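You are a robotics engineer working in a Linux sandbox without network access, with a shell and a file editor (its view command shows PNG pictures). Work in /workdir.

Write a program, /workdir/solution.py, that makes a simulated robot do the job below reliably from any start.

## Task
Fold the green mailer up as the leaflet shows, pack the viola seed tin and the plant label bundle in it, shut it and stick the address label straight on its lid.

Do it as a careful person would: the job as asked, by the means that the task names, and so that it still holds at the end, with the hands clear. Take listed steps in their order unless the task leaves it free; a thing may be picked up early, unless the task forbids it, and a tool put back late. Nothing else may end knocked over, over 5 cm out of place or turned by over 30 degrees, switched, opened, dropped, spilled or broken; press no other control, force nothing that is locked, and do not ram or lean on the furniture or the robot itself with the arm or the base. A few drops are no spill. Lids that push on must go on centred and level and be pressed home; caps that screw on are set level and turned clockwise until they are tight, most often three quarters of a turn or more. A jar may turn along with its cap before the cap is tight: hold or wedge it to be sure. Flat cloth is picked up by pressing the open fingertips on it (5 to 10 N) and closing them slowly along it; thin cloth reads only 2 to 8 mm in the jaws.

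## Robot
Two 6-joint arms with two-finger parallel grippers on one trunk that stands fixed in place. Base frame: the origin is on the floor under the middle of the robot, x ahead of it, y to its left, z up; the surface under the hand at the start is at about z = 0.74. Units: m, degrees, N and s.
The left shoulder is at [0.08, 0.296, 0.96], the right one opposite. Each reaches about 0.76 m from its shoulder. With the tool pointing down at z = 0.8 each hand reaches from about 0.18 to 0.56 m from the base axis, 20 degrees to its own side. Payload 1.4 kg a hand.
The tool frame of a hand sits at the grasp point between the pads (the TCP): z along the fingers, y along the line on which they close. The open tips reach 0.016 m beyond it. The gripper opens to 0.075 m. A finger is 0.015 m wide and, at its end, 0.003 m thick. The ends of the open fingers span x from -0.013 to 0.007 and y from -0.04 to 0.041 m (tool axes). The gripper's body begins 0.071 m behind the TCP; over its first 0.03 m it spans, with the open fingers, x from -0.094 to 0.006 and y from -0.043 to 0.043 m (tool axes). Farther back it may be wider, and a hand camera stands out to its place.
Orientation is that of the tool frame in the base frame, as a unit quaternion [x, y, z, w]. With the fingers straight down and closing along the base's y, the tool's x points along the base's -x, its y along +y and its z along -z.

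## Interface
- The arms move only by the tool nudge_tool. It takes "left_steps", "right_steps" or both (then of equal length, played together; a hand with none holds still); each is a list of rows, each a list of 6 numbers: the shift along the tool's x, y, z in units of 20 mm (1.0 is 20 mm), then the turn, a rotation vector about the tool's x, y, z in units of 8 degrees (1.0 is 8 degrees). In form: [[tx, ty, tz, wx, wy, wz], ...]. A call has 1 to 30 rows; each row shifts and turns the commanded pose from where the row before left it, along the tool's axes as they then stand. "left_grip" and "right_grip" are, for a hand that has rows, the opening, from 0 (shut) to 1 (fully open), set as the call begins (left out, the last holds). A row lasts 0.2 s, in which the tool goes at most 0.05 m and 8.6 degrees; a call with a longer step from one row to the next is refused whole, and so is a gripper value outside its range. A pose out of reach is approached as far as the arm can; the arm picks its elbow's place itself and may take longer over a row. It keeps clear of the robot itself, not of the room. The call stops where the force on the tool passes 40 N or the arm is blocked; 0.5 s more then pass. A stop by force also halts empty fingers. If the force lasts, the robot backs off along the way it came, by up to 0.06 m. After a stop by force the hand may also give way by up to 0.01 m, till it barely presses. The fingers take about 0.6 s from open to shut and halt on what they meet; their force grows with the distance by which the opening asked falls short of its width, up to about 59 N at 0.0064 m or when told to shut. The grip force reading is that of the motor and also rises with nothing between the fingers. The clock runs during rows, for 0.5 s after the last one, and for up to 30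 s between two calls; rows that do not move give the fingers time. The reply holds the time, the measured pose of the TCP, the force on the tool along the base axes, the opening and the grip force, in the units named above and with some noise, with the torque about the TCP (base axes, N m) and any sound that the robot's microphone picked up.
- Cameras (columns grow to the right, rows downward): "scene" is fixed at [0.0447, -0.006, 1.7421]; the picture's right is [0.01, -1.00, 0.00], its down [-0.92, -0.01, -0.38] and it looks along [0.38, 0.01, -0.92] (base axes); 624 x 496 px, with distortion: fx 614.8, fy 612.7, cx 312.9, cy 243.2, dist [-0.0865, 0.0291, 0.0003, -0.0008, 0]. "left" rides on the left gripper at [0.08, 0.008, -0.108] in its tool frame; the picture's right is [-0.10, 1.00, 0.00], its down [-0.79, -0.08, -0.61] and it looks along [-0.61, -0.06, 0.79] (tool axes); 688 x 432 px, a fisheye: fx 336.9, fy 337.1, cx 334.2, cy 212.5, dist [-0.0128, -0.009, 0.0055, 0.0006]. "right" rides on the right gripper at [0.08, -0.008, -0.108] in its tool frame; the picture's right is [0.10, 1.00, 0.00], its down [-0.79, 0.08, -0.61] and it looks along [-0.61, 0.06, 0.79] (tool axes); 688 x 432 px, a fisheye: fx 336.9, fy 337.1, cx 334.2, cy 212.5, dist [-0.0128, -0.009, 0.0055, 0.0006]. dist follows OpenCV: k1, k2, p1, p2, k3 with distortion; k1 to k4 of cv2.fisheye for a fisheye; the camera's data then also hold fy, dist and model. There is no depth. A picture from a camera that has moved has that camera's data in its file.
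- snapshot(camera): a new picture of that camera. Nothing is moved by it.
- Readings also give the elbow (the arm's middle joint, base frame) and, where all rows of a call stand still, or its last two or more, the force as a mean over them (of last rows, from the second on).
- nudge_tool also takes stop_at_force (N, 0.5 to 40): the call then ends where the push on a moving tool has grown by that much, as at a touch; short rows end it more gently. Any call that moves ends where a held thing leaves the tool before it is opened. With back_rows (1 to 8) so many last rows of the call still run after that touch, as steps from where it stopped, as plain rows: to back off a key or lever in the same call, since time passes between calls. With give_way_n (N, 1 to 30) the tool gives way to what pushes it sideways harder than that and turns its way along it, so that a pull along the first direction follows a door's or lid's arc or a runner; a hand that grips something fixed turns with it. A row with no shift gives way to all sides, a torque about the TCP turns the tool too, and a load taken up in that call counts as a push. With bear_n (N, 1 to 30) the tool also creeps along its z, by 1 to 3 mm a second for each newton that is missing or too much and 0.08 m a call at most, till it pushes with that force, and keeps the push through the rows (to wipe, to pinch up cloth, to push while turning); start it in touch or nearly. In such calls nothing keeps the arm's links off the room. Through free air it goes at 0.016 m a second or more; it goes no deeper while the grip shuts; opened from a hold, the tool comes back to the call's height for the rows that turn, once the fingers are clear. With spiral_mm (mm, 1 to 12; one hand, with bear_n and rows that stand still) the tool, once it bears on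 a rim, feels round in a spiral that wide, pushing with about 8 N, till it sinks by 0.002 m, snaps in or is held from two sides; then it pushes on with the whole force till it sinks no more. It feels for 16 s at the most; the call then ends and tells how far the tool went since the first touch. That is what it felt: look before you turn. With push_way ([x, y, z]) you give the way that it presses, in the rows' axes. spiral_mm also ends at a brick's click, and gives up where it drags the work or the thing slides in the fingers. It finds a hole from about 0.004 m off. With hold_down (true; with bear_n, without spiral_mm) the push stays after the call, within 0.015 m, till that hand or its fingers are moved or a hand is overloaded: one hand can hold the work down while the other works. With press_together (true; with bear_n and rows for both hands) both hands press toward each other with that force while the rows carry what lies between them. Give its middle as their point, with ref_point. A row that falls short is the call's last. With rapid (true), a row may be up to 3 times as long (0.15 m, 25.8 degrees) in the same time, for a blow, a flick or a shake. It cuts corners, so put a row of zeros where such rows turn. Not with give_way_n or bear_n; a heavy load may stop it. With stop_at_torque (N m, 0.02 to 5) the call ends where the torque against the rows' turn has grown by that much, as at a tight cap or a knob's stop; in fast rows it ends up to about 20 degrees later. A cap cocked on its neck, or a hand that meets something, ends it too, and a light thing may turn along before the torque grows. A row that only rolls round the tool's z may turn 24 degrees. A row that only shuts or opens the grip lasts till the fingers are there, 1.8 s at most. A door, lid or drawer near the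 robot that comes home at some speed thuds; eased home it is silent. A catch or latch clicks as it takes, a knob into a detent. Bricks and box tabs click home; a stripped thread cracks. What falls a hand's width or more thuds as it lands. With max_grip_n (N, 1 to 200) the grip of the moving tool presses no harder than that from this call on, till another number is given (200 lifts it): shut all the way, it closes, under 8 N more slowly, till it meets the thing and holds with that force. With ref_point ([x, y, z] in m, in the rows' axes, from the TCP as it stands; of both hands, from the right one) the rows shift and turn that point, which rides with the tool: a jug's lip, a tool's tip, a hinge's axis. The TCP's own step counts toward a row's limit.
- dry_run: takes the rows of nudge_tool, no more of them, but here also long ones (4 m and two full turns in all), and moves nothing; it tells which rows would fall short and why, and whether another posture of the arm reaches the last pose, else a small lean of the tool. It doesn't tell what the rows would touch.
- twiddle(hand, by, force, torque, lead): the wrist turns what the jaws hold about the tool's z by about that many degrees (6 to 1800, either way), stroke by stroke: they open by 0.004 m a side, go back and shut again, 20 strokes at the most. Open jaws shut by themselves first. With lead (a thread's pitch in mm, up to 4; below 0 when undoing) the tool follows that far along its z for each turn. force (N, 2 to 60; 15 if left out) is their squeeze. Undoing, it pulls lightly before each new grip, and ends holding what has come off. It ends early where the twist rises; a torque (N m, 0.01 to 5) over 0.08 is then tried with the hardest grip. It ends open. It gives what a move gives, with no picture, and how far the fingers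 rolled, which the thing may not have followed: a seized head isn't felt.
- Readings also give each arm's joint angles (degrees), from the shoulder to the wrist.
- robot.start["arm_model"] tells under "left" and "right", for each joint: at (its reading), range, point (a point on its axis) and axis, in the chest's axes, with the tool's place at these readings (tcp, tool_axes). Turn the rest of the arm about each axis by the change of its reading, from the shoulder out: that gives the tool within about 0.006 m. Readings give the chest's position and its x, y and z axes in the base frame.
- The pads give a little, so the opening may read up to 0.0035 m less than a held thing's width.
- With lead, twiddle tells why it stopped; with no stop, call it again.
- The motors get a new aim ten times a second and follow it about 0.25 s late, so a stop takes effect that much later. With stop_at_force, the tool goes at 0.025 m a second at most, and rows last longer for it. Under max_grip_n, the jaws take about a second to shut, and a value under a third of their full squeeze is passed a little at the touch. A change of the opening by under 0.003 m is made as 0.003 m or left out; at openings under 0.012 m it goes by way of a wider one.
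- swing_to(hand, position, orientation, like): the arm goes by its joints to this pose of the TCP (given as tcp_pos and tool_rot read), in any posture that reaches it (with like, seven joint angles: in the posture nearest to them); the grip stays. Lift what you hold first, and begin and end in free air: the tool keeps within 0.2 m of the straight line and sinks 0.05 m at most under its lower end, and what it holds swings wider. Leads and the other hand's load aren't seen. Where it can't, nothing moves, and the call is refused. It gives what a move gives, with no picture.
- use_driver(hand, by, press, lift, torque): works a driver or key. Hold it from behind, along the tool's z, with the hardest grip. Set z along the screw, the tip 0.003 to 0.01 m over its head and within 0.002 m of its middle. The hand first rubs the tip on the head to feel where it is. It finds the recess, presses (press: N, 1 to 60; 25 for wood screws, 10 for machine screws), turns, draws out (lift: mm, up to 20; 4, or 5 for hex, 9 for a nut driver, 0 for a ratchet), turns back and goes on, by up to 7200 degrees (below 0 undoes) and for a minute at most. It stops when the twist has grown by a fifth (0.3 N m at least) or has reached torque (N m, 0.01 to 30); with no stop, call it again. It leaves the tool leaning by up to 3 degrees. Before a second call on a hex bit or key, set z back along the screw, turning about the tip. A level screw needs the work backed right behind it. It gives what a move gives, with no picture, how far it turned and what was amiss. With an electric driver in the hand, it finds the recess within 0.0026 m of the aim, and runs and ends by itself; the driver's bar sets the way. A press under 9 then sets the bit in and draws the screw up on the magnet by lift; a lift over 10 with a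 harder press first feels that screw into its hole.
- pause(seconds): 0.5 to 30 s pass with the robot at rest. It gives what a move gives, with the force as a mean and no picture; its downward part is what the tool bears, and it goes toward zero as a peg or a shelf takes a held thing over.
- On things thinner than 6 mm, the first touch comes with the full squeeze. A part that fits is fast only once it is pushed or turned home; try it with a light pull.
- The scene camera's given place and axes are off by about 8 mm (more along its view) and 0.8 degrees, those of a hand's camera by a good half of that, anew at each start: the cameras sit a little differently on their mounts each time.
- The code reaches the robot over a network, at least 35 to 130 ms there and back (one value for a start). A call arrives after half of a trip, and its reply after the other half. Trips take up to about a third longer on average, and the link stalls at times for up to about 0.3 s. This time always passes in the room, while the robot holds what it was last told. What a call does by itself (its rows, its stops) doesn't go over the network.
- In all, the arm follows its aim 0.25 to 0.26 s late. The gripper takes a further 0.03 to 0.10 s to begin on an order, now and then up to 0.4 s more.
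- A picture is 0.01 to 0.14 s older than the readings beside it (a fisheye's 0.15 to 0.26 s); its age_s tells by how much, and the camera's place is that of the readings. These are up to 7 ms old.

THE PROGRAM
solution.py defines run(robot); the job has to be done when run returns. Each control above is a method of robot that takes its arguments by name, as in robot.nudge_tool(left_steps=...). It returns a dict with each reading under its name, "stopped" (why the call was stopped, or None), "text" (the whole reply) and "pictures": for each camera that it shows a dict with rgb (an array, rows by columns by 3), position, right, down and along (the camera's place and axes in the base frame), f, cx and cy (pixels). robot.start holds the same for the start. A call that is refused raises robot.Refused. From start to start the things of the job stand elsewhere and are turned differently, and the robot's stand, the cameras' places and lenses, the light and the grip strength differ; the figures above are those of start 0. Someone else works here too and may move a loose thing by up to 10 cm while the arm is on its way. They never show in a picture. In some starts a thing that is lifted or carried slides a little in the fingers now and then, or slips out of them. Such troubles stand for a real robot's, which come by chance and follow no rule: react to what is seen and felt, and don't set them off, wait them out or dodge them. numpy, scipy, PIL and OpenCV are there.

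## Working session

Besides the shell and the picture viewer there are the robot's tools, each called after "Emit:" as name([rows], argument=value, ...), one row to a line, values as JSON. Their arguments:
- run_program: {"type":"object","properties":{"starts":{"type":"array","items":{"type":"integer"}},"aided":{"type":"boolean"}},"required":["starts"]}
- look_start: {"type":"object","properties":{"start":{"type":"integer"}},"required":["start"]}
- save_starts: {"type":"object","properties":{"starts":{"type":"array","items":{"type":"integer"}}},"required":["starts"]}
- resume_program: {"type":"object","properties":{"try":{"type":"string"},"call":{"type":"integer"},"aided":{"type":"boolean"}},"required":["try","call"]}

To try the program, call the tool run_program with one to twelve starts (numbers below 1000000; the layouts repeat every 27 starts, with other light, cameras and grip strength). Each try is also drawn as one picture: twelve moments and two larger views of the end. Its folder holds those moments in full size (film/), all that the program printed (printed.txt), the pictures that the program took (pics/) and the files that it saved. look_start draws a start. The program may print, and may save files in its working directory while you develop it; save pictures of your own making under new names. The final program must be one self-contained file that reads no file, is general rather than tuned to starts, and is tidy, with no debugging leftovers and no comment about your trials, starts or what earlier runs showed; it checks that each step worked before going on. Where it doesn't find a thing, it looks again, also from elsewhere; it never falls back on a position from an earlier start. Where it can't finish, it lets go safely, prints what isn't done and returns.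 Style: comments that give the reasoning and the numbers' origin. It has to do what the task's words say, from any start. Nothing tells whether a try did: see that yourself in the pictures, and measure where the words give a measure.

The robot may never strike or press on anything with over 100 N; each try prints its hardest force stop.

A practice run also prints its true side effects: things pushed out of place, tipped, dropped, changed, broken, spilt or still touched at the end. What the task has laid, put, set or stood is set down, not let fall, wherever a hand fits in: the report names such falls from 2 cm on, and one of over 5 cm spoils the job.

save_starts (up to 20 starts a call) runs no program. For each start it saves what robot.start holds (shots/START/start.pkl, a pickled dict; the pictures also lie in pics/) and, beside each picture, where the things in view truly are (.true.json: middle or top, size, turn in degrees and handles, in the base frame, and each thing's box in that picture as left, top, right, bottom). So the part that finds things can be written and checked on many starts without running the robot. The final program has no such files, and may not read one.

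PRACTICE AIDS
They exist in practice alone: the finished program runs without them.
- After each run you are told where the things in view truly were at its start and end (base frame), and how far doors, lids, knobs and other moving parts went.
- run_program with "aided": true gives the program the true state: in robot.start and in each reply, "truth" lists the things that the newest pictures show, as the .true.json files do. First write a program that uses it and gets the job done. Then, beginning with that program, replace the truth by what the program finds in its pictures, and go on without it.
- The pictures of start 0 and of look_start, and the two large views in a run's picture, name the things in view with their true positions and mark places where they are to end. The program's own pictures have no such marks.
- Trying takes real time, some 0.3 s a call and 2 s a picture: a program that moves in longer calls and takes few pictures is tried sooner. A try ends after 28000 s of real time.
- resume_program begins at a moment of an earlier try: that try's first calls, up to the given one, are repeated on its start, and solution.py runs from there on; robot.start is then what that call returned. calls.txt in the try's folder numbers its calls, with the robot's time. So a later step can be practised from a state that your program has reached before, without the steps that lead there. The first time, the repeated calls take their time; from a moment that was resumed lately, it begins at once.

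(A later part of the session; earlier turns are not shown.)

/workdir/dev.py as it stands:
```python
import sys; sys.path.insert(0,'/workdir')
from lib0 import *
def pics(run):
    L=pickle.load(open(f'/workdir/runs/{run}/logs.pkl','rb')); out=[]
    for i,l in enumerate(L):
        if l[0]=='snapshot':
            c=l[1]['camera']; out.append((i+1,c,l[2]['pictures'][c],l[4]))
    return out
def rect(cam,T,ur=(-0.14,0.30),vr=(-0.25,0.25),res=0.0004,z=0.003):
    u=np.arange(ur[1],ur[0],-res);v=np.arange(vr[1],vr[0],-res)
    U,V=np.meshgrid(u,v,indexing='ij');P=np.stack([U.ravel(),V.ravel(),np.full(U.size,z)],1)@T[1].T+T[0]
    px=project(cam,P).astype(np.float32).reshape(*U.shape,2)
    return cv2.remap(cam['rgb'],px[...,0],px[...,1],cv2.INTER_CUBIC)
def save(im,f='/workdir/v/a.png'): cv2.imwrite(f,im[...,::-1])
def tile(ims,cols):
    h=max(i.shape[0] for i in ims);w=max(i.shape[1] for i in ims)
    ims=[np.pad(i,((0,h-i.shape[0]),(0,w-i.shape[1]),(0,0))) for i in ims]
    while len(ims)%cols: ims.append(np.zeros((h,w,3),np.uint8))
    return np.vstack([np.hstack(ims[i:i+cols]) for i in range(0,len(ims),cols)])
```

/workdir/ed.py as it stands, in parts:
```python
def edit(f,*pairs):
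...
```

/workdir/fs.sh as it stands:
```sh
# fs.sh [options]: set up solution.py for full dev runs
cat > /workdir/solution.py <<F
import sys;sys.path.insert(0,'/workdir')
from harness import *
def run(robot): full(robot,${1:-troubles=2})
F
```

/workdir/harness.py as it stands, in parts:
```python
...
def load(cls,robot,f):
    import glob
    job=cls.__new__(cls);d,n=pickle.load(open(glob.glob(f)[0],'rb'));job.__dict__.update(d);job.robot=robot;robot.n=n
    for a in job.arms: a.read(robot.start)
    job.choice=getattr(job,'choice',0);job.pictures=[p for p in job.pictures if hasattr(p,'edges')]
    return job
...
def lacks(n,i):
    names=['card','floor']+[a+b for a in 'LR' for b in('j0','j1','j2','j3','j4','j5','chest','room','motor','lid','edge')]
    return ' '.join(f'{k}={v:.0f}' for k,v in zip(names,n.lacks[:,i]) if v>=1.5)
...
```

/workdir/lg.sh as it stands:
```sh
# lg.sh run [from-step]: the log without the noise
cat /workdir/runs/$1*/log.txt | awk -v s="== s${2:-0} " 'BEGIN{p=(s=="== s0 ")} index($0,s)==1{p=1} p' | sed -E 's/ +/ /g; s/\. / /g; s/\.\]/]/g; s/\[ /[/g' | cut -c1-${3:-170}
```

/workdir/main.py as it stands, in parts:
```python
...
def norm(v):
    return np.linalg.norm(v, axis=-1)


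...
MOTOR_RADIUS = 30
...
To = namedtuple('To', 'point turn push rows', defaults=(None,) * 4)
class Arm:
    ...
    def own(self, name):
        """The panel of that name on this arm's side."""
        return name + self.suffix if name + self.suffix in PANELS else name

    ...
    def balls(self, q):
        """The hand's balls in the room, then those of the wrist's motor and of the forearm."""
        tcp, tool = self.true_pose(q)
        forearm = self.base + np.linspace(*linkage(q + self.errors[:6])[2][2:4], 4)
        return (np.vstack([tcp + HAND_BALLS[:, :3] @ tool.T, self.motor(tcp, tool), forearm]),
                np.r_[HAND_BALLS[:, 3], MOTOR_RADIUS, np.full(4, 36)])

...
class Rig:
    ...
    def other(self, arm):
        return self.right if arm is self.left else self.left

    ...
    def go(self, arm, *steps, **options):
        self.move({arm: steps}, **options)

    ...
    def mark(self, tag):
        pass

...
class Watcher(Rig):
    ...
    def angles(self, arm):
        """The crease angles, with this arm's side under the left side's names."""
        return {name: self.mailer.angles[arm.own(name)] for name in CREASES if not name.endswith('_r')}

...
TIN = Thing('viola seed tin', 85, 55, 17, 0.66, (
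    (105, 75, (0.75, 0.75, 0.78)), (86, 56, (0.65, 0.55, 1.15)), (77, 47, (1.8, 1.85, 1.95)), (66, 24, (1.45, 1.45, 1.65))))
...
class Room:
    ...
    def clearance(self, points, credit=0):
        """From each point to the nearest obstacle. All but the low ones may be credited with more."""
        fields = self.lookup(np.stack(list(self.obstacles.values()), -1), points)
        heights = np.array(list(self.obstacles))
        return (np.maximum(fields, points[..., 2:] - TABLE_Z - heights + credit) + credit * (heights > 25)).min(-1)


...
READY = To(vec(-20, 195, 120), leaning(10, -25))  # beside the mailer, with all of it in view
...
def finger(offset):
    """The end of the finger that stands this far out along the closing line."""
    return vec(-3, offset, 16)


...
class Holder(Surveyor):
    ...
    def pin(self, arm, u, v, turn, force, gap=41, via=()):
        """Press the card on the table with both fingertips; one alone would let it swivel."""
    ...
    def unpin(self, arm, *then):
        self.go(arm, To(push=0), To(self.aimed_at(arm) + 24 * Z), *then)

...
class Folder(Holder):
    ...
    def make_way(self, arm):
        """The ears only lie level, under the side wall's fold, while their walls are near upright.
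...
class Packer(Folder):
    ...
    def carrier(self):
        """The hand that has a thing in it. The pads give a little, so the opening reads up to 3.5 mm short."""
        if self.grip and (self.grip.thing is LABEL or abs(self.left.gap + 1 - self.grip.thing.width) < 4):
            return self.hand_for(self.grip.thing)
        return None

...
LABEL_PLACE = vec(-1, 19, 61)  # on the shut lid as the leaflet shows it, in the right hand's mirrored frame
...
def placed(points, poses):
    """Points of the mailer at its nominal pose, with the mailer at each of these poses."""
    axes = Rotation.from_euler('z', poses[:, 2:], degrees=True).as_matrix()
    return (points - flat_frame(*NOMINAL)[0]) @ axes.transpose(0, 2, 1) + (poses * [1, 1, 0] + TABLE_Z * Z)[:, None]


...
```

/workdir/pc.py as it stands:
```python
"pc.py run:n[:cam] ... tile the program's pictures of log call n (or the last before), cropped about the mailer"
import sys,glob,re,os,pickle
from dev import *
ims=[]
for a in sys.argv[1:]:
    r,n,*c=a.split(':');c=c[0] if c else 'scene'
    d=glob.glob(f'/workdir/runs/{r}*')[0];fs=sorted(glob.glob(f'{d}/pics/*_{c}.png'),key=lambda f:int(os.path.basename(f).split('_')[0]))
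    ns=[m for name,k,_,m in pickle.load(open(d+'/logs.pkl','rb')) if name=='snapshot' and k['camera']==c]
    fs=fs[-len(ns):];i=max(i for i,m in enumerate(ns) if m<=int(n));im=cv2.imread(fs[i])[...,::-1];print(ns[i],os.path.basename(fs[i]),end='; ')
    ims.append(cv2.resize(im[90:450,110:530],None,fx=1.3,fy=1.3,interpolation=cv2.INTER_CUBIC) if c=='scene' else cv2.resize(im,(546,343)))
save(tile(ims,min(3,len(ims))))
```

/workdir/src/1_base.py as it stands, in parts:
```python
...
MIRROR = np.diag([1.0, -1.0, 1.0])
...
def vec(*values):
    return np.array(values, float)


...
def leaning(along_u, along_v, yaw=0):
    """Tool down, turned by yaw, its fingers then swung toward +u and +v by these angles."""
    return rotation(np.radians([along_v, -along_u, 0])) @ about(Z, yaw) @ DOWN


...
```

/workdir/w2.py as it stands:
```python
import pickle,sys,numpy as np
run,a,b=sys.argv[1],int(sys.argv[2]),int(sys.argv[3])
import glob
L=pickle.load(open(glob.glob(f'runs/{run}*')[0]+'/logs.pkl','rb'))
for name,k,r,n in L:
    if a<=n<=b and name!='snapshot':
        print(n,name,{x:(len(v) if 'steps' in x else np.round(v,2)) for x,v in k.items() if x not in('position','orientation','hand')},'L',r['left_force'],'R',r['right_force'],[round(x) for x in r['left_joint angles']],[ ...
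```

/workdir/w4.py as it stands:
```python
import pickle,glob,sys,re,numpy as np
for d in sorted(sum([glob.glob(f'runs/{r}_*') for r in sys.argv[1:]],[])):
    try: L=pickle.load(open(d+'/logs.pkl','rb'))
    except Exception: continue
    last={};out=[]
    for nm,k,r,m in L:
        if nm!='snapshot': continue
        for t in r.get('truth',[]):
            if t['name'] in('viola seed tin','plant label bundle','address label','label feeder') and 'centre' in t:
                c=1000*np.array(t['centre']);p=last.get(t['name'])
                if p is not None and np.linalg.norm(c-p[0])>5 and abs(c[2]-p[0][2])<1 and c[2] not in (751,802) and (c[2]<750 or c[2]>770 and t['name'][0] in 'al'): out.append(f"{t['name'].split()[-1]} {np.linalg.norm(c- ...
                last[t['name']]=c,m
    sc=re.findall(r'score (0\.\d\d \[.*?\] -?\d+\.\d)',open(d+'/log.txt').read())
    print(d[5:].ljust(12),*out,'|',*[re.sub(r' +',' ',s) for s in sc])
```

```bash
cd /workdir && python w4.py 115 113 112 111 2>/dev/null; python - <<'F'
import pickle,glob,numpy as np
L=pickle.load(open(glob.glob('/workdir/runs/115_start28*')[0]+'/logs.pkl','rb'))
for nm,k,r,m in L:
    if nm=='snapshot' and m>550:
        for t in r.get('truth',[]):
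            if t['name']=='address label': print(m,k['camera'],np.round(np.array(t['centre'])*1000),t['yaw'],t['tilt'])
F
python pc.py 115_start28:557 115_start28:560 115_start28:563 115_start28:565 115_start28:571 115_start28:601
```

```text
111_start12  tin 41mm@385-388 | 0.78 [ 7. -4.5 -0. ] -0.9 0.81 [ 2.5 -3.5 0. ] -0.9
111_start14  | 0.80 [ 4.5 -1. -0. ] 0.6 0.83 [ 5. -2.5 0. ] 0.9
111_start15  | 0.78 [ 7.5 -3.5 -0. ] 0.3 0.82 [ 5.5 -7. 0. ] 0.3
111_start17  bundle 8mm@126-131 bundle 9mm@166-168 bundle 36mm@294-298 |
111_start24  | 0.77 [-2. 0.5 0. ] -1.4 0.83 [-0.5 1.5 0. ] 0.0
111_start26  | 0.80 [ 4.5 -9. -0. ] -1.7 0.82 [ 2. -5.5 0. ] -1.4
111_start7   bundle 8mm@284-289 bundle 8mm@291-298 | 0.79 [ 0.9 -4.5 0. ] 1.1 0.82 [ 5. -4.5 0. ] 0.9
111_start8   bundle 80mm@507-510 | 0.75 [-6. -2.5 0. ] -2.0 0.82 [-5. -5.5 0. ] -1.4
111_start9   | 0.78 [ 0. -7.5 0. ] -0.8 0.84 [ 2. -8. 0.] -0.3
112_start17  |
113_start8   bundle 64mm@447-450 |
115_start28  bundle 10mm@161-163 bundle 7mm@436-439 | 0.65 [23.1 -6.8 -0. ] 31.7 0.79 [ 4.3 -2. 0. ] 5.4
115_start29  | 0.79 [-2.5 2. 0. ] 2.0 0.81 [ 3. -0.5 0. ] 2.9
115_start31  bundle 17mm@148-150 bundle 7mm@450-453 | 0.77 [ 3.5 -3. -0. ] -0.6 0.83 [ 0.5 -1.5 0. ] -0.3
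115_start37  tin 16mm@478-481 | 0.80 [2. 0.5 0. ] 1.2 0.82 [ 1. -2. 0.] 0.3
115_start38  | 0.77 [ 3. 0.5 -0. ] -0.3 0.82 [-0.5 -0.5 0. ] -0.3
115_start43  tin 44mm@316-321 tin 9mm@330-335 tin 13mm@445-450 |
115_start44  bundle 10mm@92-97 bundle 17mm@126-131 bundle 16mm@166-168 bundle 35mm@454-469 | 0.77 [ 2. -0. 0.] -0.6 0.83 [-1. -1.5 0. ] 0.0
115_start47  | 0.76 [ 4. -1. -0.] -1.1 0.83 [-1. 0. 0.] -1.1
115_start49  tin 80mm@372-375 | 0.74 [-4.5 1. 0. ] -0.6 0.83 [ 0.5 -1. 0. ] -0.3
115_start52  | 0.76 [-5.5 5. 0. ] -0.3 0.80 [3. 0.5 0. ] -0.6
551 right [ 309. -447.  815.] -121.0 0
552 scene [ 309. -447.  815.] -121.0 0
554 right [ 309. -447.  815.] -121.0 0
557 scene [ 315. -451.  826.] -119.0 0
560 scene [395.  -4. 839.] -85.0 38
561 scene [395.  -4. 839.] -85.0 38
563 scene [397.  -4. 827.] -85.0 33
565 scene [390.  -3. 815.] -85.0 13
568 scene [390.  -3. 814.] -85.0 19
571 scene [387.  -4. 807.] -82.0 3
598 scene [387.  -4. 802.] -82.0 3
599 left [387.  -4. 802.] -82.0 3
600 right [387.  -4. 802.] -82.0 3
601 scene [387.  -4. 802.] -82.0 3
557 581_scene.png; 560 584_scene.png; 563 587_scene.png; 565 589_scene.png; 571 595_scene.png; 601 625_scene.png; 
```

View /workdir/v/a.png

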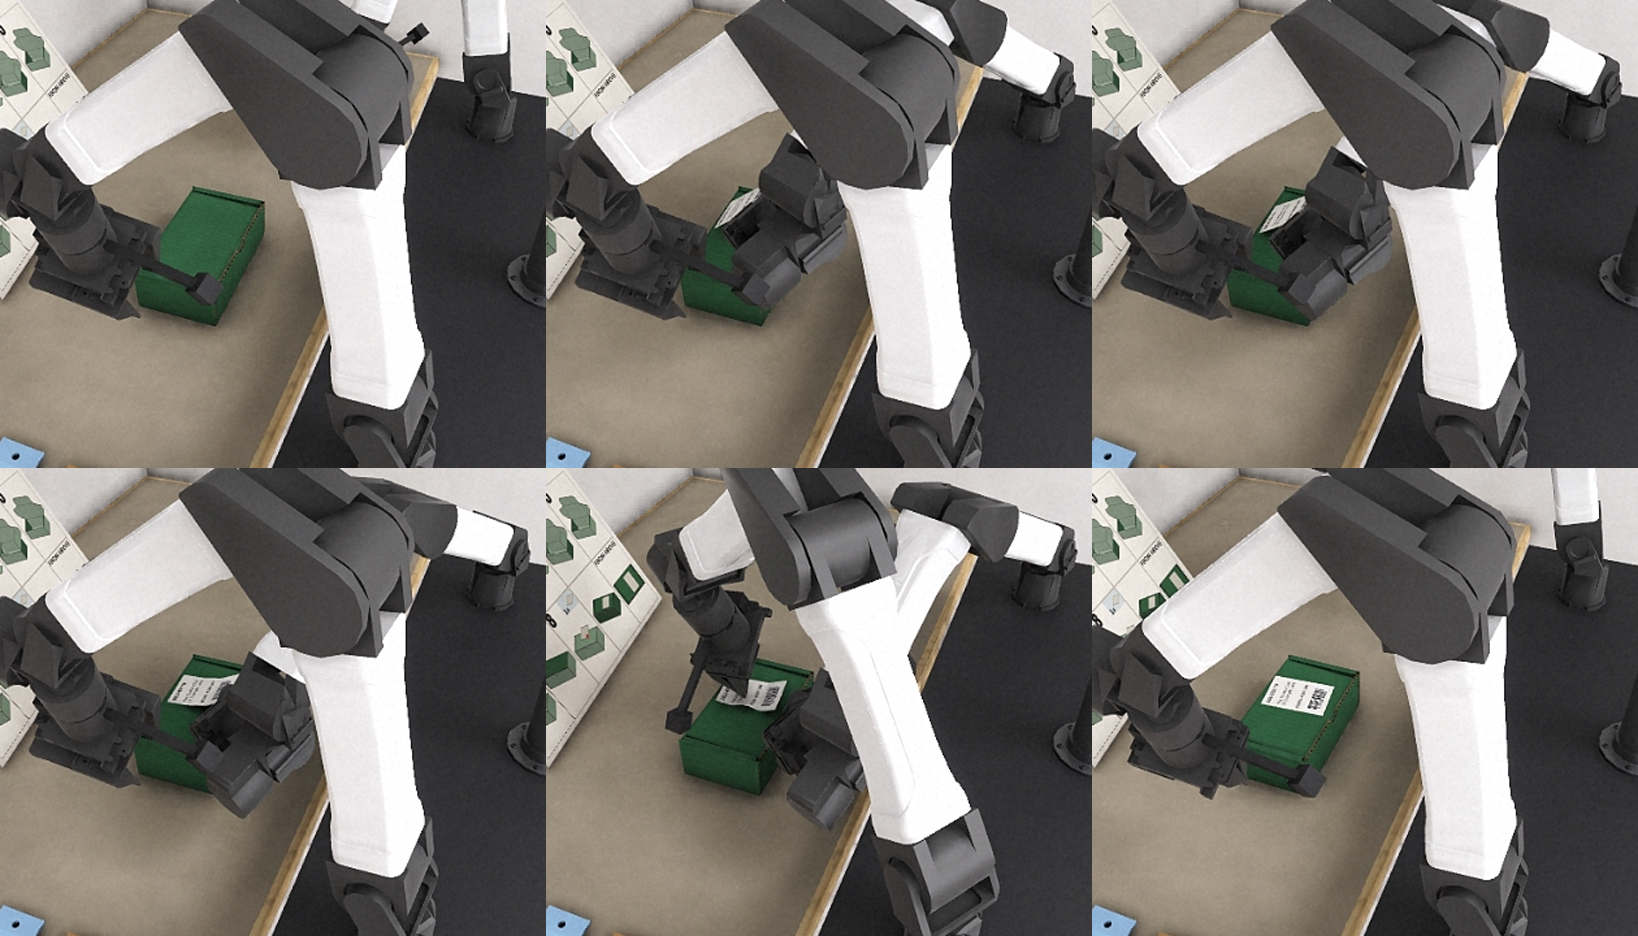

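```bash
cd /workdir && python w2.py 115_start28 552 572; for d in runs/115_* runs/111_* runs/109_* runs/110_*; do echo $d $(sh lg.sh ${d#runs/} 14 300 | grep -E "hold|pinched|down|out \|" | sed -E 's/^[0-9]+ //; s/\| d \[[^]]*\]//; s/L\[[^g]*g[0-9.]+//; s/ (l|r)?[a-z]{1,3}=-?[0-9]+//g' | tr '\n' ';'); done 2>/dev/null | cut -c1-220; python - <<'F'
import pickle,glob,numpy as np
for f in sorted(glob.glob('/workdir/shots/*/start.pkl'),key=lambda f:int(f.split('/')[-2])):
    s=pickle.load(open(f,'rb'));p=s['pictures']['scene'];print(f.split('/')[-2],np.round(p['position'],2),end=' ')
F
```

```text
553 nudge_tool {'right_grip': np.float64(0.45), 'right_steps': 15} L [0.8, 0.2, -0.4] R [-0.1, 0.7, 0.5] [6, 12, 0, 117, 37, 67, 12] [13, -5, 0, 151, 29, 138, -39] 
555 nudge_tool {'right_steps': 10} L [1.3, -1.1, -0.8] R [-0.8, 0.5, -0.3] [6, 12, 0, 117, 37, 67, 12] [6, 14, 0, 153, -1, 137, -51] 
556 nudge_tool {'right_grip': np.float64(0.0), 'max_grip_n': np.int64(20), 'right_steps': 6} L [0.8, 0.1, 0.0] R [0.0, 1.5, 4.1] [6, 12, 0, 117, 37, 67, 12] [6, 14, 0, 152, 0, 140, -52] 
558 nudge_tool {'right_steps': 12} L [1.5, 0.7, 0.7] R [1.0, 0.0, -0.2] [6, 12, 0, 117, 37, 67, 12] [8, -10, 0, 146, 32, 138, -48] 
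559 nudge_tool {'right_steps': 22} L [2.0, -0.4, 0.8] R [-0.1, 0.3, 1.6] [6, 12, 0, 117, 37, 67, 12] [65, 57, 0, 69, 66, 150, -6] 
562 nudge_tool {'right_steps': 5} L [2.4, 0.5, -0.1] R [-0.3, -0.5, 0.1] [6, 12, 0, 117, 37, 67, 12] [66, 58, 0, 70, 65, 150, -6] 
564 nudge_tool {'right_steps': 13} L [1.4, 0.4, -0.4] R [-0.8, -3.6, 4.6] [6, 12, 0, 117, 37, 67, 12] [68, 63, 0, 71, 63, 154, 1] 
566 nudge_tool {'left_grip': np.float64(0.0), 'max_grip_n': np.int64(200), 'left_steps': 24} L [1.0, 0.1, 0.9] R [-1.6, -3.4, 5.8] [36, 36, 0, 94, 33, 63, -46] [68, 63, 0, 71, 63, 154, 2] 
567 nudge_tool {'left_steps': 6} L [-1.3, 1.8, 14.7] R [-0.7, -3.9, 5.0] [35, 36, 0, 94, 33, 64, -46] [68, 63, 0, 71, 63, 154, 2] 
569 nudge_tool {'right_grip': np.float64(0.16), 'right_steps': 4} L [-1.6, 2.3, 17.9] R [-0.9, -0.6, 1.2] [35, 37, 0, 94, 33, 63, -46] [67, 62, 0, 70, 63, 155, 1] 
570 nudge_tool {'right_steps': 9} L [-1.3, 1.6, 15.2] R [1.6, 0.2, -0.3] [35, 37, 0, 94, 33, 63, -46] [72, 62, 0, 73, 68, 152, 9] 
572 nudge_tool {'right_steps': 22} L [-0.7, 2.2, 15.6] R [-0.7, -0.9, -0.9] [35, 37, 0, 94, 33, 63, -46] [63, 49, 0, 77, 74, 136, 11] 
runs/115_start28 hold 3 0 ;pinched 0 R[-119 447 86][4 4 9]g0.3;down -1 R[-25 19 78][3 0 13]g0.3;out -2 R[-60 19 74][0 0 4]g12.3;
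runs/115_start29 hold 3 0 R[-2 174 131][-4 0 -2]g52.1;pinched 0 R[0 367 86][6 1 9]g0.3;down 0 R[-29 20 78][-2 -1 14]g0.3;out -1 R[-62 19 71][-3 -2 1]g12.3;
runs/115_start31 hold 1 0 ;pinched 0 R[-37 420 84][8 -1 7]g0.6;down 0 R[-31 16 69][0 0 4]g0.3;out 0 R[-63 17 73][0 1 2]g12.4;
runs/115_start37 hold 0 0 R[-7 171 132][-1 -1 0]g52.1;pinched 0 R[182 210 87][6 -2 10]g0.4;down 0 R[-33 19 68][-3 -1 3]g0.4;out 0 R[-64 19 70][-2 0 0]g12.5;
runs/115_start38 hold 5 0 ;pinched 0 R[132 365 84][3 -2 7]g0.3;down 0 R[-30 20 66][1 0 1]g0.3;out -1 R[-62 18 71][0 -2 1]g12.3;
runs/115_start43
runs/115_start44 hold 0 0 ;pinched 0 R[100 340 85][8 1 8]g0.7;down 0 R[-30 21 66][0 2 1]g0.4;out 0 R[-62 19 71][0 0 1]g12.5;
runs/115_start47 hold 4 0 ;pinched 0 R[-159 395 87][3 -2 10]g0.3;down 0 R[-32 17 69][0 -1 4]g0.3;out 0 R[-64 17 73][0 -1 2]g12.4;
runs/115_start49 hold 1 0 R[2 175 131][-4 0 -2]g52.2;pinched 0 R[-38 431 82][6 0 5]g0.3;down 0 R[-28 19 66][-3 -1 1]g0.3;out 0 R[-59 21 71][-2 1 1]g12.2;
runs/115_start52 hold 5 0 ;pinched 0 R[7 330 83][6 1 6]g0.4;down 0 R[-23 25 66][1 1 2]g0.4;out 0 R[-54 24 70][2 0 1]g12.3;
runs/111_start12 hold 0 0 ;pinched 0 R[100 187 83][5 1 6]g0.3;down 0 R[-28 20 65][1 1 0]g0.3;out 0 R[-60 20 71][1 1 0]g12.3;
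runs/111_start14 hold 0 0 ;pinched 0 R[149 281 86][2 0 9]g0.3;down 0 R[-29 19 67][0 0 3]g0.3;out 0 R[-61 19 70][0 0 0]g12.5;
runs/111_start15 hold 0 3 R[-18 171 133][-1 -1 1]g52.4;pinched 3 R[135 103 86][6 -6 9]g0.1;down 2 R[-29 21 67][-1 2 2]g0.1;out 2 R[-61 19 69][-1 0 -1]g12.2;
runs/111_start17
runs/111_start24 hold 0 0 ;pinched 0 R[92 433 86][9 -1 9]g0.3;down 0 R[-28 15 65][1 -4 1]g0.3;out 0 R[-61 15 70][0 -4 -1]g12.2;
runs/111_start26 hold 0 0 ;pinched 0 R[-31 239 85][7 -2 8]g0.2;down 0 R[-29 20 66][0 1 1]g0.2;out 0 R[-60 19 71][0 0 0]g12.2;
runs/111_start7 hold 1 0 R[-18 172 133][-1 0 0]g52.1;pinched 0 R[-62 292 85][6 -1 8]g0.4;down 0 R[-27 18 68][1 -1 3]g0.4;out 0 R[-61 19 69][0 0 -1]g12.3;
runs/111_start8 hold 0 0 ;pinched 0 R[-37 281 81][6 0 4]g0.4;down 0 R[-28 20 65][0 1 0]g0.4;out 0 R[-60 18 70][1 -1 0]g12.4;
runs/111_start9 hold 0 0 ;pinched 0 R[36 294 83][5 0 6]g0.7;down 0 R[-27 20 67][1 1 2]g0.7;out 0 R[-60 18 70][0 -1 0]g12.5;
runs/109_start20 hold 4 0 R[-19 181 129][0 0 0]g33.8;pinched 0 R[-162 401 85][3 -1 8]g0.3;down 0 R[-27 19 68][1 0 3]g0.3;out 0 R[-59 19 71][1 0 1]g12.2;
runs/110_start25 hold 5 0 ;pinched 0 R[9 334 86][8 2 9]g0.3;down -1 R[-27 20 68][2 1 3]g0.3;out -1 R[-60 20 69][1 1 -1]g12.2;
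0 [ 0.04 -0.01  1.74] 1 [ 0.17 -0.25  1.84] 2 [-0.05 -0.21  2.06] 3 [ 0.13 -0.01  1.78] 4 [ 0.03 -0.25  2.09] 5 [0.26 0.17 1.78] 6 [0.15 0.03 1.68] 7 [0.04 0.22 1.75] 8 [0.17 0.01 1.8 ] 9 [ 0.1  -0.04  1.77] 10 [0.12 0.09 1.73] 11 [0.34 0.01 1.8 ] 12 [0.04 0.11 1.72] 13 [ 0.12 -0.04  1.77] 14 [0.33 0.04 1.79] 15 [ 0.12 -0.04  1.75] 16 [ 0.02 -0.11  1.81] 17 [ 0.23 -0.12  1.77] 18 [ 0.17 -0.02  1.78] 19 [0.21 0.07 1.74] 20 [ 0.1  -0.05  1.81] 21 [0.18 0.12 1.82] 22 [ 0.25 -0.19  1.84] 23 [-0.   -0.1   2.04] 24 [ 0.11 -0.13  1.81] 25 [ 0.14 -0.19  1.76] 26 [0.2  0.08 1.83] 
```

```bash
cd /workdir && for d in runs/115_*; do python -c "
import json,glob,sys,numpy as np
f=sorted(glob.glob('$d/pics/*_scene.json'))
j=json.load(open(f[0])) if f else None
print('$d',{k:np.round(v,2).tolist() for k,v in j.items() if k in('position','along','right','f')} if j else 'none')"; done; du -sh runs; df -h /workdir | tail -1
```

```text
runs/115_start28 {'position': [0.04, 0.64, 1.43], 'right': [-0.92, -0.38, 0.0], 'along': [0.3, -0.72, -0.62], 'f': 550.5}
runs/115_start29 {'position': [0.03, -0.1, 2.1], 'right': [0.22, -0.98, 0.0], 'along': [0.3, 0.07, -0.95], 'f': 614.8}
runs/115_start31 {'position': [0.3, -0.19, 1.8], 'right': [0.95, -0.3, 0.0], 'along': [0.04, 0.13, -0.99], 'f': 346.7}
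runs/115_start37 {'position': [0.18, 0.08, 1.75], 'right': [-0.24, -0.97, 0.0], 'along': [0.3, -0.07, -0.95], 'f': 500.7}
runs/115_start38 {'position': [0.32, -0.24, 1.78], 'right': [0.9, -0.44, 0.0], 'along': [0.1, 0.21, -0.97], 'f': 504.0}
runs/115_start43 {'position': [0.06, 0.11, 1.82], 'right': [-0.18, -0.98, 0.0], 'along': [0.31, -0.06, -0.95], 'f': 499.1}
runs/115_start44 {'position': [0.12, -0.1, 1.8], 'right': [0.4, -0.92, 0.0], 'along': [0.24, 0.1, -0.97], 'f': 404.4}
runs/115_start47 {'position': [0.19, -0.01, 1.83], 'right': [-0.18, -0.98, 0.0], 'along': [0.18, -0.03, -0.98], 'f': 450.2}
runs/115_start49 {'position': [0.21, -0.05, 1.84], 'right': [-0.39, -0.92, 0.0], 'along': [0.21, -0.09, -0.97], 'f': 465.2}
runs/115_start52 {'position': [0.05, -0.1, 1.74], 'right': [0.19, -0.98, 0.0], 'along': [0.33, 0.07, -0.94], 'f': 531.8}
15G	runs
/dev/vda        252G   17G   65G  20% /
```

Emit:
save_starts(starts=[100,101,102,103,104,105,106,107,108,109,110,111,112,113,114,115,116,117,118,119])

```text
shots/100: start.pkl, pics/000_scene.true.json, pics/000_right.true.json, pics/000_left.true.json
shots/101: start.pkl, pics/000_scene.true.json, pics/000_right.true.json, pics/000_left.true.json
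shots/102: start.pkl, pics/000_scene.true.json, pics/000_right.true.json, pics/000_left.true.json
shots/103: start.pkl, pics/000_scene.true.json, pics/000_right.true.json, pics/000_left.true.json
shots/104: start.pkl, pics/000_scene.true.json, pics/000_right.true.json, pics/000_left.true.json
shots/105: start.pkl, pics/000_scene.true.json, pics/000_right.true.json, pics/000_left.true.json
shots/106: start.pkl, pics/000_scene.true.json, pics/000_right.true.json, pics/000_left.true.json
shots/107: start.pkl, pics/000_scene.true.json, pics/000_right.true.json, pics/000_left.true.json
shots/108: start.pkl, pics/000_scene.true.json, pics/000_right.true.json, pics/000_left.true.json
shots/109: start.pkl, pics/000_scene.true.json, pics/000_right.true.json, pics/000_left.true.json
shots/110: start.pkl, pics/000_scene.true.json, pics/000_right.true.json, pics/000_left.true.json
shots/111: start.pkl, pics/000_scene.true.json, pics/000_right.true.json, pics/000_left.true.json
shots/112: start.pkl, pics/000_scene.true.json, pics/000_right.true.json, pics/000_left.true.json
shots/113: start.pkl, pics/000_scene.true.json, pics/000_right.true.json, pics/000_left.true.json
shots/114: start.pkl, pics/000_scene.true.json, pics/000_right.true.json, pics/000_left.true.json
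shots/115: start.pkl, pics/000_scene.true.json, pics/000_right.true.json, pics/000_left.true.json
shots/116: start.pkl, pics/000_scene.true.json, pics/000_right.true.json, pics/000_left.true.json
shots/117: start.pkl, pics/000_scene.true.json, pics/000_right.true.json, pics/000_left.true.json
shots/118: start.pkl, pics/000_scene.true.json, pics/000_right.true.json, pics/000_left.true.json
shots/119: start.pkl, pics/000_scene.true.json, pics/000_right.true.json, pics/000_left.true.json
```

Emit:
save_starts(starts=[120,121,122,123,124,125,126,127,128,129,130,131,132,133,134,135,136,137,138,139])

```text
shots/120: start.pkl, pics/000_scene.true.json, pics/000_right.true.json, pics/000_left.true.json
shots/121: start.pkl, pics/000_scene.true.json, pics/000_right.true.json, pics/000_left.true.json
shots/122: start.pkl, pics/000_scene.true.json, pics/000_right.true.json, pics/000_left.true.json
shots/123: start.pkl, pics/000_scene.true.json, pics/000_right.true.json, pics/000_left.true.json
shots/124: start.pkl, pics/000_scene.true.json, pics/000_right.true.json, pics/000_left.true.json
shots/125: start.pkl, pics/000_scene.true.json, pics/000_right.true.json, pics/000_left.true.json
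shots/126: start.pkl, pics/000_scene.true.json, pics/000_right.true.json, pics/000_left.true.json
shots/127: start.pkl, pics/000_scene.true.json, pics/000_right.true.json, pics/000_left.true.json
shots/128: start.pkl, pics/000_scene.true.json, pics/000_right.true.json, pics/000_left.true.json
shots/129: start.pkl, pics/000_scene.true.json, pics/000_right.true.json, pics/000_left.true.json
shots/130: start.pkl, pics/000_scene.true.json, pics/000_right.true.json, pics/000_left.true.json
shots/131: start.pkl, pics/000_scene.true.json, pics/000_right.true.json, pics/000_left.true.json
shots/132: start.pkl, pics/000_scene.true.json, pics/000_right.true.json, pics/000_left.true.json
shots/133: start.pkl, pics/000_scene.true.json, pics/000_right.true.json, pics/000_left.true.json
shots/134: start.pkl, pics/000_scene.true.json, pics/000_right.true.json, pics/000_left.true.json
shots/135: start.pkl, pics/000_scene.true.json, pics/000_right.true.json, pics/000_left.true.json
shots/136: start.pkl, pics/000_scene.true.json, pics/000_right.true.json, pics/000_left.true.json
shots/137: start.pkl, pics/000_scene.true.json, pics/000_right.true.json, pics/000_left.true.json
shots/138: start.pkl, pics/000_scene.true.json, pics/000_right.true.json, pics/000_left.true.json
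shots/139: start.pkl, pics/000_scene.true.json, pics/000_right.true.json, pics/000_left.true.json
```

Emit:
save_starts(starts=[140,141,142,143,144,145,146,147,148,149,150,151,152,153,154,155,156,157,158,159])

```text
shots/140: start.pkl, pics/000_scene.true.json, pics/000_right.true.json, pics/000_left.true.json
shots/141: start.pkl, pics/000_scene.true.json, pics/000_right.true.json, pics/000_left.true.json
shots/142: start.pkl, pics/000_scene.true.json, pics/000_right.true.json, pics/000_left.true.json
shots/143: start.pkl, pics/000_scene.true.json, pics/000_right.true.json, pics/000_left.true.json
shots/144: start.pkl, pics/000_scene.true.json, pics/000_right.true.json, pics/000_left.true.json
shots/145: start.pkl, pics/000_scene.true.json, pics/000_right.true.json, pics/000_left.true.json
shots/146: start.pkl, pics/000_scene.true.json, pics/000_right.true.json, pics/000_left.true.json
shots/147: start.pkl, pics/000_scene.true.json, pics/000_right.true.json, pics/000_left.true.json
shots/148: start.pkl, pics/000_scene.true.json, pics/000_right.true.json, pics/000_left.true.json
shots/149: start.pkl, pics/000_scene.true.json, pics/000_right.true.json, pics/000_left.true.json
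shots/150: start.pkl, pics/000_scene.true.json, pics/000_right.true.json, pics/000_left.true.json
shots/151: start.pkl, pics/000_scene.true.json, pics/000_right.true.json, pics/000_left.true.json
shots/152: start.pkl, pics/000_scene.true.json, pics/000_right.true.json, pics/000_left.true.json
shots/153: start.pkl, pics/000_scene.true.json, pics/000_right.true.json, pics/000_left.true.json
shots/154: start.pkl, pics/000_scene.true.json, pics/000_right.true.json, pics/000_left.true.json
shots/155: start.pkl, pics/000_scene.true.json, pics/000_right.true.json, pics/000_left.true.json
shots/156: start.pkl, pics/000_scene.true.json, pics/000_right.true.json, pics/000_left.true.json
shots/157: start.pkl, pics/000_scene.true.json, pics/000_right.true.json, pics/000_left.true.json
shots/158: start.pkl, pics/000_scene.true.json, pics/000_right.true.json, pics/000_left.true.json
shots/159: start.pkl, pics/000_scene.true.json, pics/000_right.true.json, pics/000_left.true.json
```

```bash
cd /workdir && cat > g29.py <<'F'
import pickle,glob,numpy as np,sys
for f in sorted(glob.glob('/workdir/shots/*/start.pkl'),key=lambda f:int(f.split('/')[-2])):
    n=int(f.split('/')[-2])
    if n<int(sys.argv[1]): continue
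    s=pickle.load(open(f,'rb'));p=s['pictures']['scene'];e=np.array(p['position'])-[0.4,0,0.74];d=np.linalg.norm(e)
    tilt=np.degrees(np.arccos(e[2]/d));q=s['pictures']['left']
    print(f"{n}(L{n%27}) t{tilt:.0f} az{np.degrees(np.arctan2(e[1],-e[0])):.0f} {1000*d/p['f']:.1f}mm/px {q['rgb'].shape[1]}/{q['f']:.0f}{q.get('model','')[:1]}",end=' | ')
F
python g29.py 100
```

```text
100(L19) t16 az-21 2.2mm/px 688/337f | 101(L20) t17 az47 2.4mm/px 688/337f | 102(L21) t18 az-14 2.5mm/px 688/337f | 103(L22) t10 az-52 2.9mm/px 688/337f | 104(L23) t19 az1 1.7mm/px 688/337f | 105(L24) t15 az-4 2.0mm/px 688/337f | 106(L25) t18 az2 2.3mm/px 688/337f | 107(L26) t19 az-42 2.3mm/px 688/337f | 108(L0) t20 az-34 1.9mm/px 688/337f | 109(L1) t12 az-24 2.8mm/px 688/337f | 110(L2) t14 az11 2.3mm/px 688/337f | 111(L3) t14 az-9 2.1mm/px 688/337f | 112(L4) t18 az39 2.5mm/px 688/337f | 113(L5) t12 az22 2.3mm/px 688/337f | 114(L6) t23 az68 2.4mm/px 688/337f | 115(L7) t23 az15 2.2mm/px 688/337f | 116(L8) t13 az-8 2.4mm/px 688/337f | 117(L9) t19 az-25 2.3mm/px 688/337f | 118(L10) t12 az40 2.3mm/px 688/337f | 119(L11) t11 az-54 2.4mm/px 688/337f | 120(L12) t13 az49 2.1mm/px 688/337f | 121(L13) t8 az-15 2.3mm/px 688/337f | 122(L14) t4 az37 2.2mm/px 688/337f | 123(L15) t18 az18 2.4mm/px 688/337f | 124(L16) t14 az-18 2.2mm/px 688/337f | 125(L17) t10 az-4 2.1mm/px 688/337f | 126(L18) t9 az-18 2.2mm/px 688/337f | 127(L19) t19 az2 1.8mm/px 688/337f | 128(L20) t12 az-2 2.5mm/px 688/337f | 129(L21) t19 az-29 2.5mm/px 688/337f | 130(L22) t7 az-29 2.4mm/px 688/337f | 131(L23) t15 az-22 2.2mm/px 688/337f | 132(L24) t50 az80 2.2mm/px 688/337f | 133(L25) t12 az-23 2.4mm/px 688/337f | 134(L26) t9 az16 2.2mm/px 688/337f | 135(L0) t18 az-28 2.3mm/px 688/337f | 136(L1) t15 az-19 2.5mm/px 688/337f | 137(L2) t17 az23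 2.1mm/px 688/337f | 138(L3) t12 az13 2.4mm/px 688/337f | 139(L4) t13 az-55 3.2mm/px 688/337f | 140(L5) t19 az-12 2.3mm/px 688/337f | 141(L6) t10 az63 2.4mm/px 688/337f | 142(L7) t14 az-48 2.0mm/px 688/337f | 143(L8) t18 az-31 2.3mm/px 688/337f | 144(L9) t20 az-3 1.8mm/px 688/337f | 145(L10) t12 az-3 2.4mm/px 688/337f | 146(L11) t9 az67 2.3mm/px 688/337f | 147(L12) t8 az15 2.3mm/px 688/337f | 148(L13) t18 az-7 2.3mm/px 688/337f | 149(L14) t10 az31 2.3mm/px 688/337f | 150(L15) t12 az40 2.0mm/px 688/337f | 151(L16) t16 az-32 2.3mm/px 688/337f | 152(L17) t15 az-37 2.4mm/px 688/337f | 153(L18) t5 az-3 2.4mm/px 688/337f | 154(L19) t13 az31 2.2mm/px 688/337f | 155(L20) t19 az-24 2.4mm/px 688/337f | 156(L21) t13 az-5 2.6mm/px 688/337f | 157(L22) t13 az-11 2.6mm/px 688/337f | 158(L23) t16 az-30 2.3mm/px 688/337f | 159(L24) t16 az-29 2.4mm/px 688/337f | 
```

```bash
cd /workdir && cat ed.py mk.sh && python - <<'F'
from ed import edit
edit('7_fold',
("""        for _ in range(3):
            now, fixed = self.angles(arm), self.other(arm).own('outer') in self.locked
            in_the_way""","""        for _ in range(3 * (self.angles(arm)['outer'] < 70)):
            now, fixed = self.angles(arm), self.other(arm).own('outer') in self.locked
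            in_the_way"""),
("""        if self.angles(arm)['outer'] < 70:
            self.make_way(arm)
        if helper.own('outer') not in self.locked:  # on the floor it would be in the way
            self.pin(helper, 0, 130, leaning(32, -12), 12, via=[To(vec(-25, 40, 90)), To(vec(-25, 130, 90))])
""","""        self.make_way(arm)
        if helper.own('outer') not in self.locked:  # on the floor it would be in the way
            self.pin(helper, 0, 130, leaning(32, -12), 12, via=[To(vec(-25, 40, 90)), To(vec(-25, 130, 90))])
            self.make_way(arm)  # its wrist may have brushed the lid
"""))
edit('A_job',
("""            lacks.append(0.5 * (10 - (self.room.clearance(placed(balls[:, :3], poses)) - balls[:, 3]).min(1)))
            lacks.append(0.5 * (10 + MOTOR_RADIUS - self.room.clearance(motor).min(1)))
""","""            for room in ((self.room.clearance(placed(balls[:, :3], poses)) - balls[:, 3]).min(1),
                         self.room.clearance(motor).min(1) - MOTOR_RADIUS):
                lacks.append(0.5 * (10 - room) + 0.5 * np.maximum(-room, 0))  # a real knock counts double
"""))
edit('8_pack',
("""        self.grip = None
        if thing is TIN:  # it now lies under the rear finger, and the front one can push it home
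            self.go(arm, To(vec(-4, berth[1], 13), rows=4), tip=finger(-21), gap=42, still=1)
            self.mark('pushed')
            self.go(arm, To(vec(-10, berth[1], 16)), tip=finger(-21))
""","""        if thing is TIN:  # a little higher the rear finger is above it, and the front one can push it home
            self.go(arm, To(seat - slid + 6 * Z, rows=2), still=1)
            self.go(arm, To(vec(-4, berth[1], 13), rows=4), tip=finger(-21), gap=42, still=1)
            self.mark('pushed')
            self.go(arm, To(vec(-10, berth[1], 16), rows=3), tip=finger(-21), gap=thing.width + 5.5 if self.carrier() else None)
        self.grip = None
"""))
edit('9_label',
("if seen.score < 0.65 and self.notice","if seen.score < 0.7 and self.notice"),
("if seen.score > 0.65 and abs(seen.yaw) < 30:","if seen.score > 0.7 and abs(seen.yaw) < 25:"),
('''        """The glue holds on to the lower finger, so the left hand pins the label meanwhile."""
        middle = MIRROR @ LABEL_PLACE + vec(12, 4, 0)
        self.go(self.left, To(vec(20, 120, 160), leaning(-5, -30, -90)), To(middle + 40 * Z), To(middle + 8 * Z), gap=0)
        self.go(self.left, To(middle, rows=3), To(push=-8 * Z, rows=3))
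''','''        """The glue holds on to the lower finger. So the left hand sticks the far end down, against
        swivelling, and then pins the middle."""
        far, middle = (MIRROR @ LABEL_PLACE + vec(u, 4, 0) for u in (31, 12))
        self.go(self.left, To(vec(20, 120, 160), leaning(-5, -30, -90)), To(far + 40 * Z), To(far + 8 * Z), gap=0)
        self.go(self.left, To(far, rows=3), To(push=-8 * Z, rows=3), To(rows=2), To(far + 14 * Z, push=0, rows=3),
                To(middle + 14 * Z), To(middle, rows=4), To(push=-8 * Z, rows=3))
'''),
("""        self.go(self.right, To(start + vec(-40, 20, 40)), READY)
        self.unpin(self.left, READY)
""","""        self.go(self.right, To(start + vec(-40, 20, 40)))
        self.unpin(self.left, READY)
        self.go(self.right, READY)
"""))
F
cat src/1_base.py | head -80; sh fs.sh troubles=4; (timeout 1500 python pl.py 115 111 > /tmp/pl_new.txt 2>&1 &)
```

```text
def edit(f,*pairs):
    "(old,new) or (from,upto,new)"
    s=open(f'/workdir/src/{f}.py').read()
    for p in pairs:
        if len(p)==2:
            assert s.count(p[0])==1,(f,p[0],s.count(p[0]));s=s.replace(*p)
        else:
            a=s.index(p[0]);b=s.index(p[1],a) if p[1] else len(s);s=s[:a]+p[2]+s[b:]
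    open(f'/workdir/src/{f}.py','w').write(s)
    import os;os.system('sh /workdir/mk.sh')
cat /workdir/src/*.py > /workdir/main.py
"""Fold the green mailer, pack it, shut it and label it.

Lengths are in mm, forces in N and angles in degrees; only joint angles are in radians.

The mailer's frame has its origin under the middle of the floor panel, u toward the lid,
v to the left and z up. Every motion is written once, for the left hand in that frame, and
is mirrored in v for the right hand.
"""
import re
from collections import namedtuple
from contextlib import suppress
from copy import copy

import cv2
import numpy as np
from scipy import ndimage
from scipy.optimize import least_squares
from scipy.spatial import KDTree
from scipy.spatial.transform import Rotation

X, Y, Z = np.eye(3)
MIRROR = np.diag([1.0, -1.0, 1.0])
DOWN = np.diag([-1.0, 1.0, -1.0])  # fingers down, closing along v, camera toward the robot
TABLE_Z = 740.0


class Trouble(Exception):
    """A step did not go as meant."""


# ---------------------------------------------------------------------------- geometry

def vec(*values):
    return np.array(values, float)


def norm(v):
    return np.linalg.norm(v, axis=-1)


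def unit(v):
    v = np.asarray(v, float)
    return v / (norm(v)[..., None] + 1e-12)


def rotation(rotvec):
    x, y, z = rotvec
    angle = np.sqrt(x * x + y * y + z * z) + 1e-12
    k = np.array([[0, -z, y], [z, 0, -x], [-y, x, 0]]) / angle
    return np.eye(3) + np.sin(angle) * k + (1 - np.cos(angle)) * k @ k


def rotvec_of(matrix):
    return Rotation.from_matrix(matrix).as_rotvec()


def about(axis, degrees):
    return rotation(axis * np.radians(degrees))


def flat_frame(x, y, yaw, z=TABLE_Z):
    """Origin and axes of something that lies level."""
    return vec(x, y, z), about(Z, yaw)


def grid(*ticks):
    return np.stack(np.meshgrid(*ticks, indexing='ij'), -1).reshape(-1, len(ticks)).astype(float)


def leaning(along_u, along_v, yaw=0):
    """Tool down, turned by yaw, its fingers then swung toward +u and +v by these angles."""
    return rotation(np.radians([along_v, -along_u, 0])) @ about(Z, yaw) @ DOWN


def pointing(fingers, closing):
    """Tool with its fingers along one direction, closing as nearly as can be along the other."""
    z = unit(fingers)
    y = unit(closing - z * (closing @ z))
    return np.stack([np.cross(y, z), y, z], 1)
```

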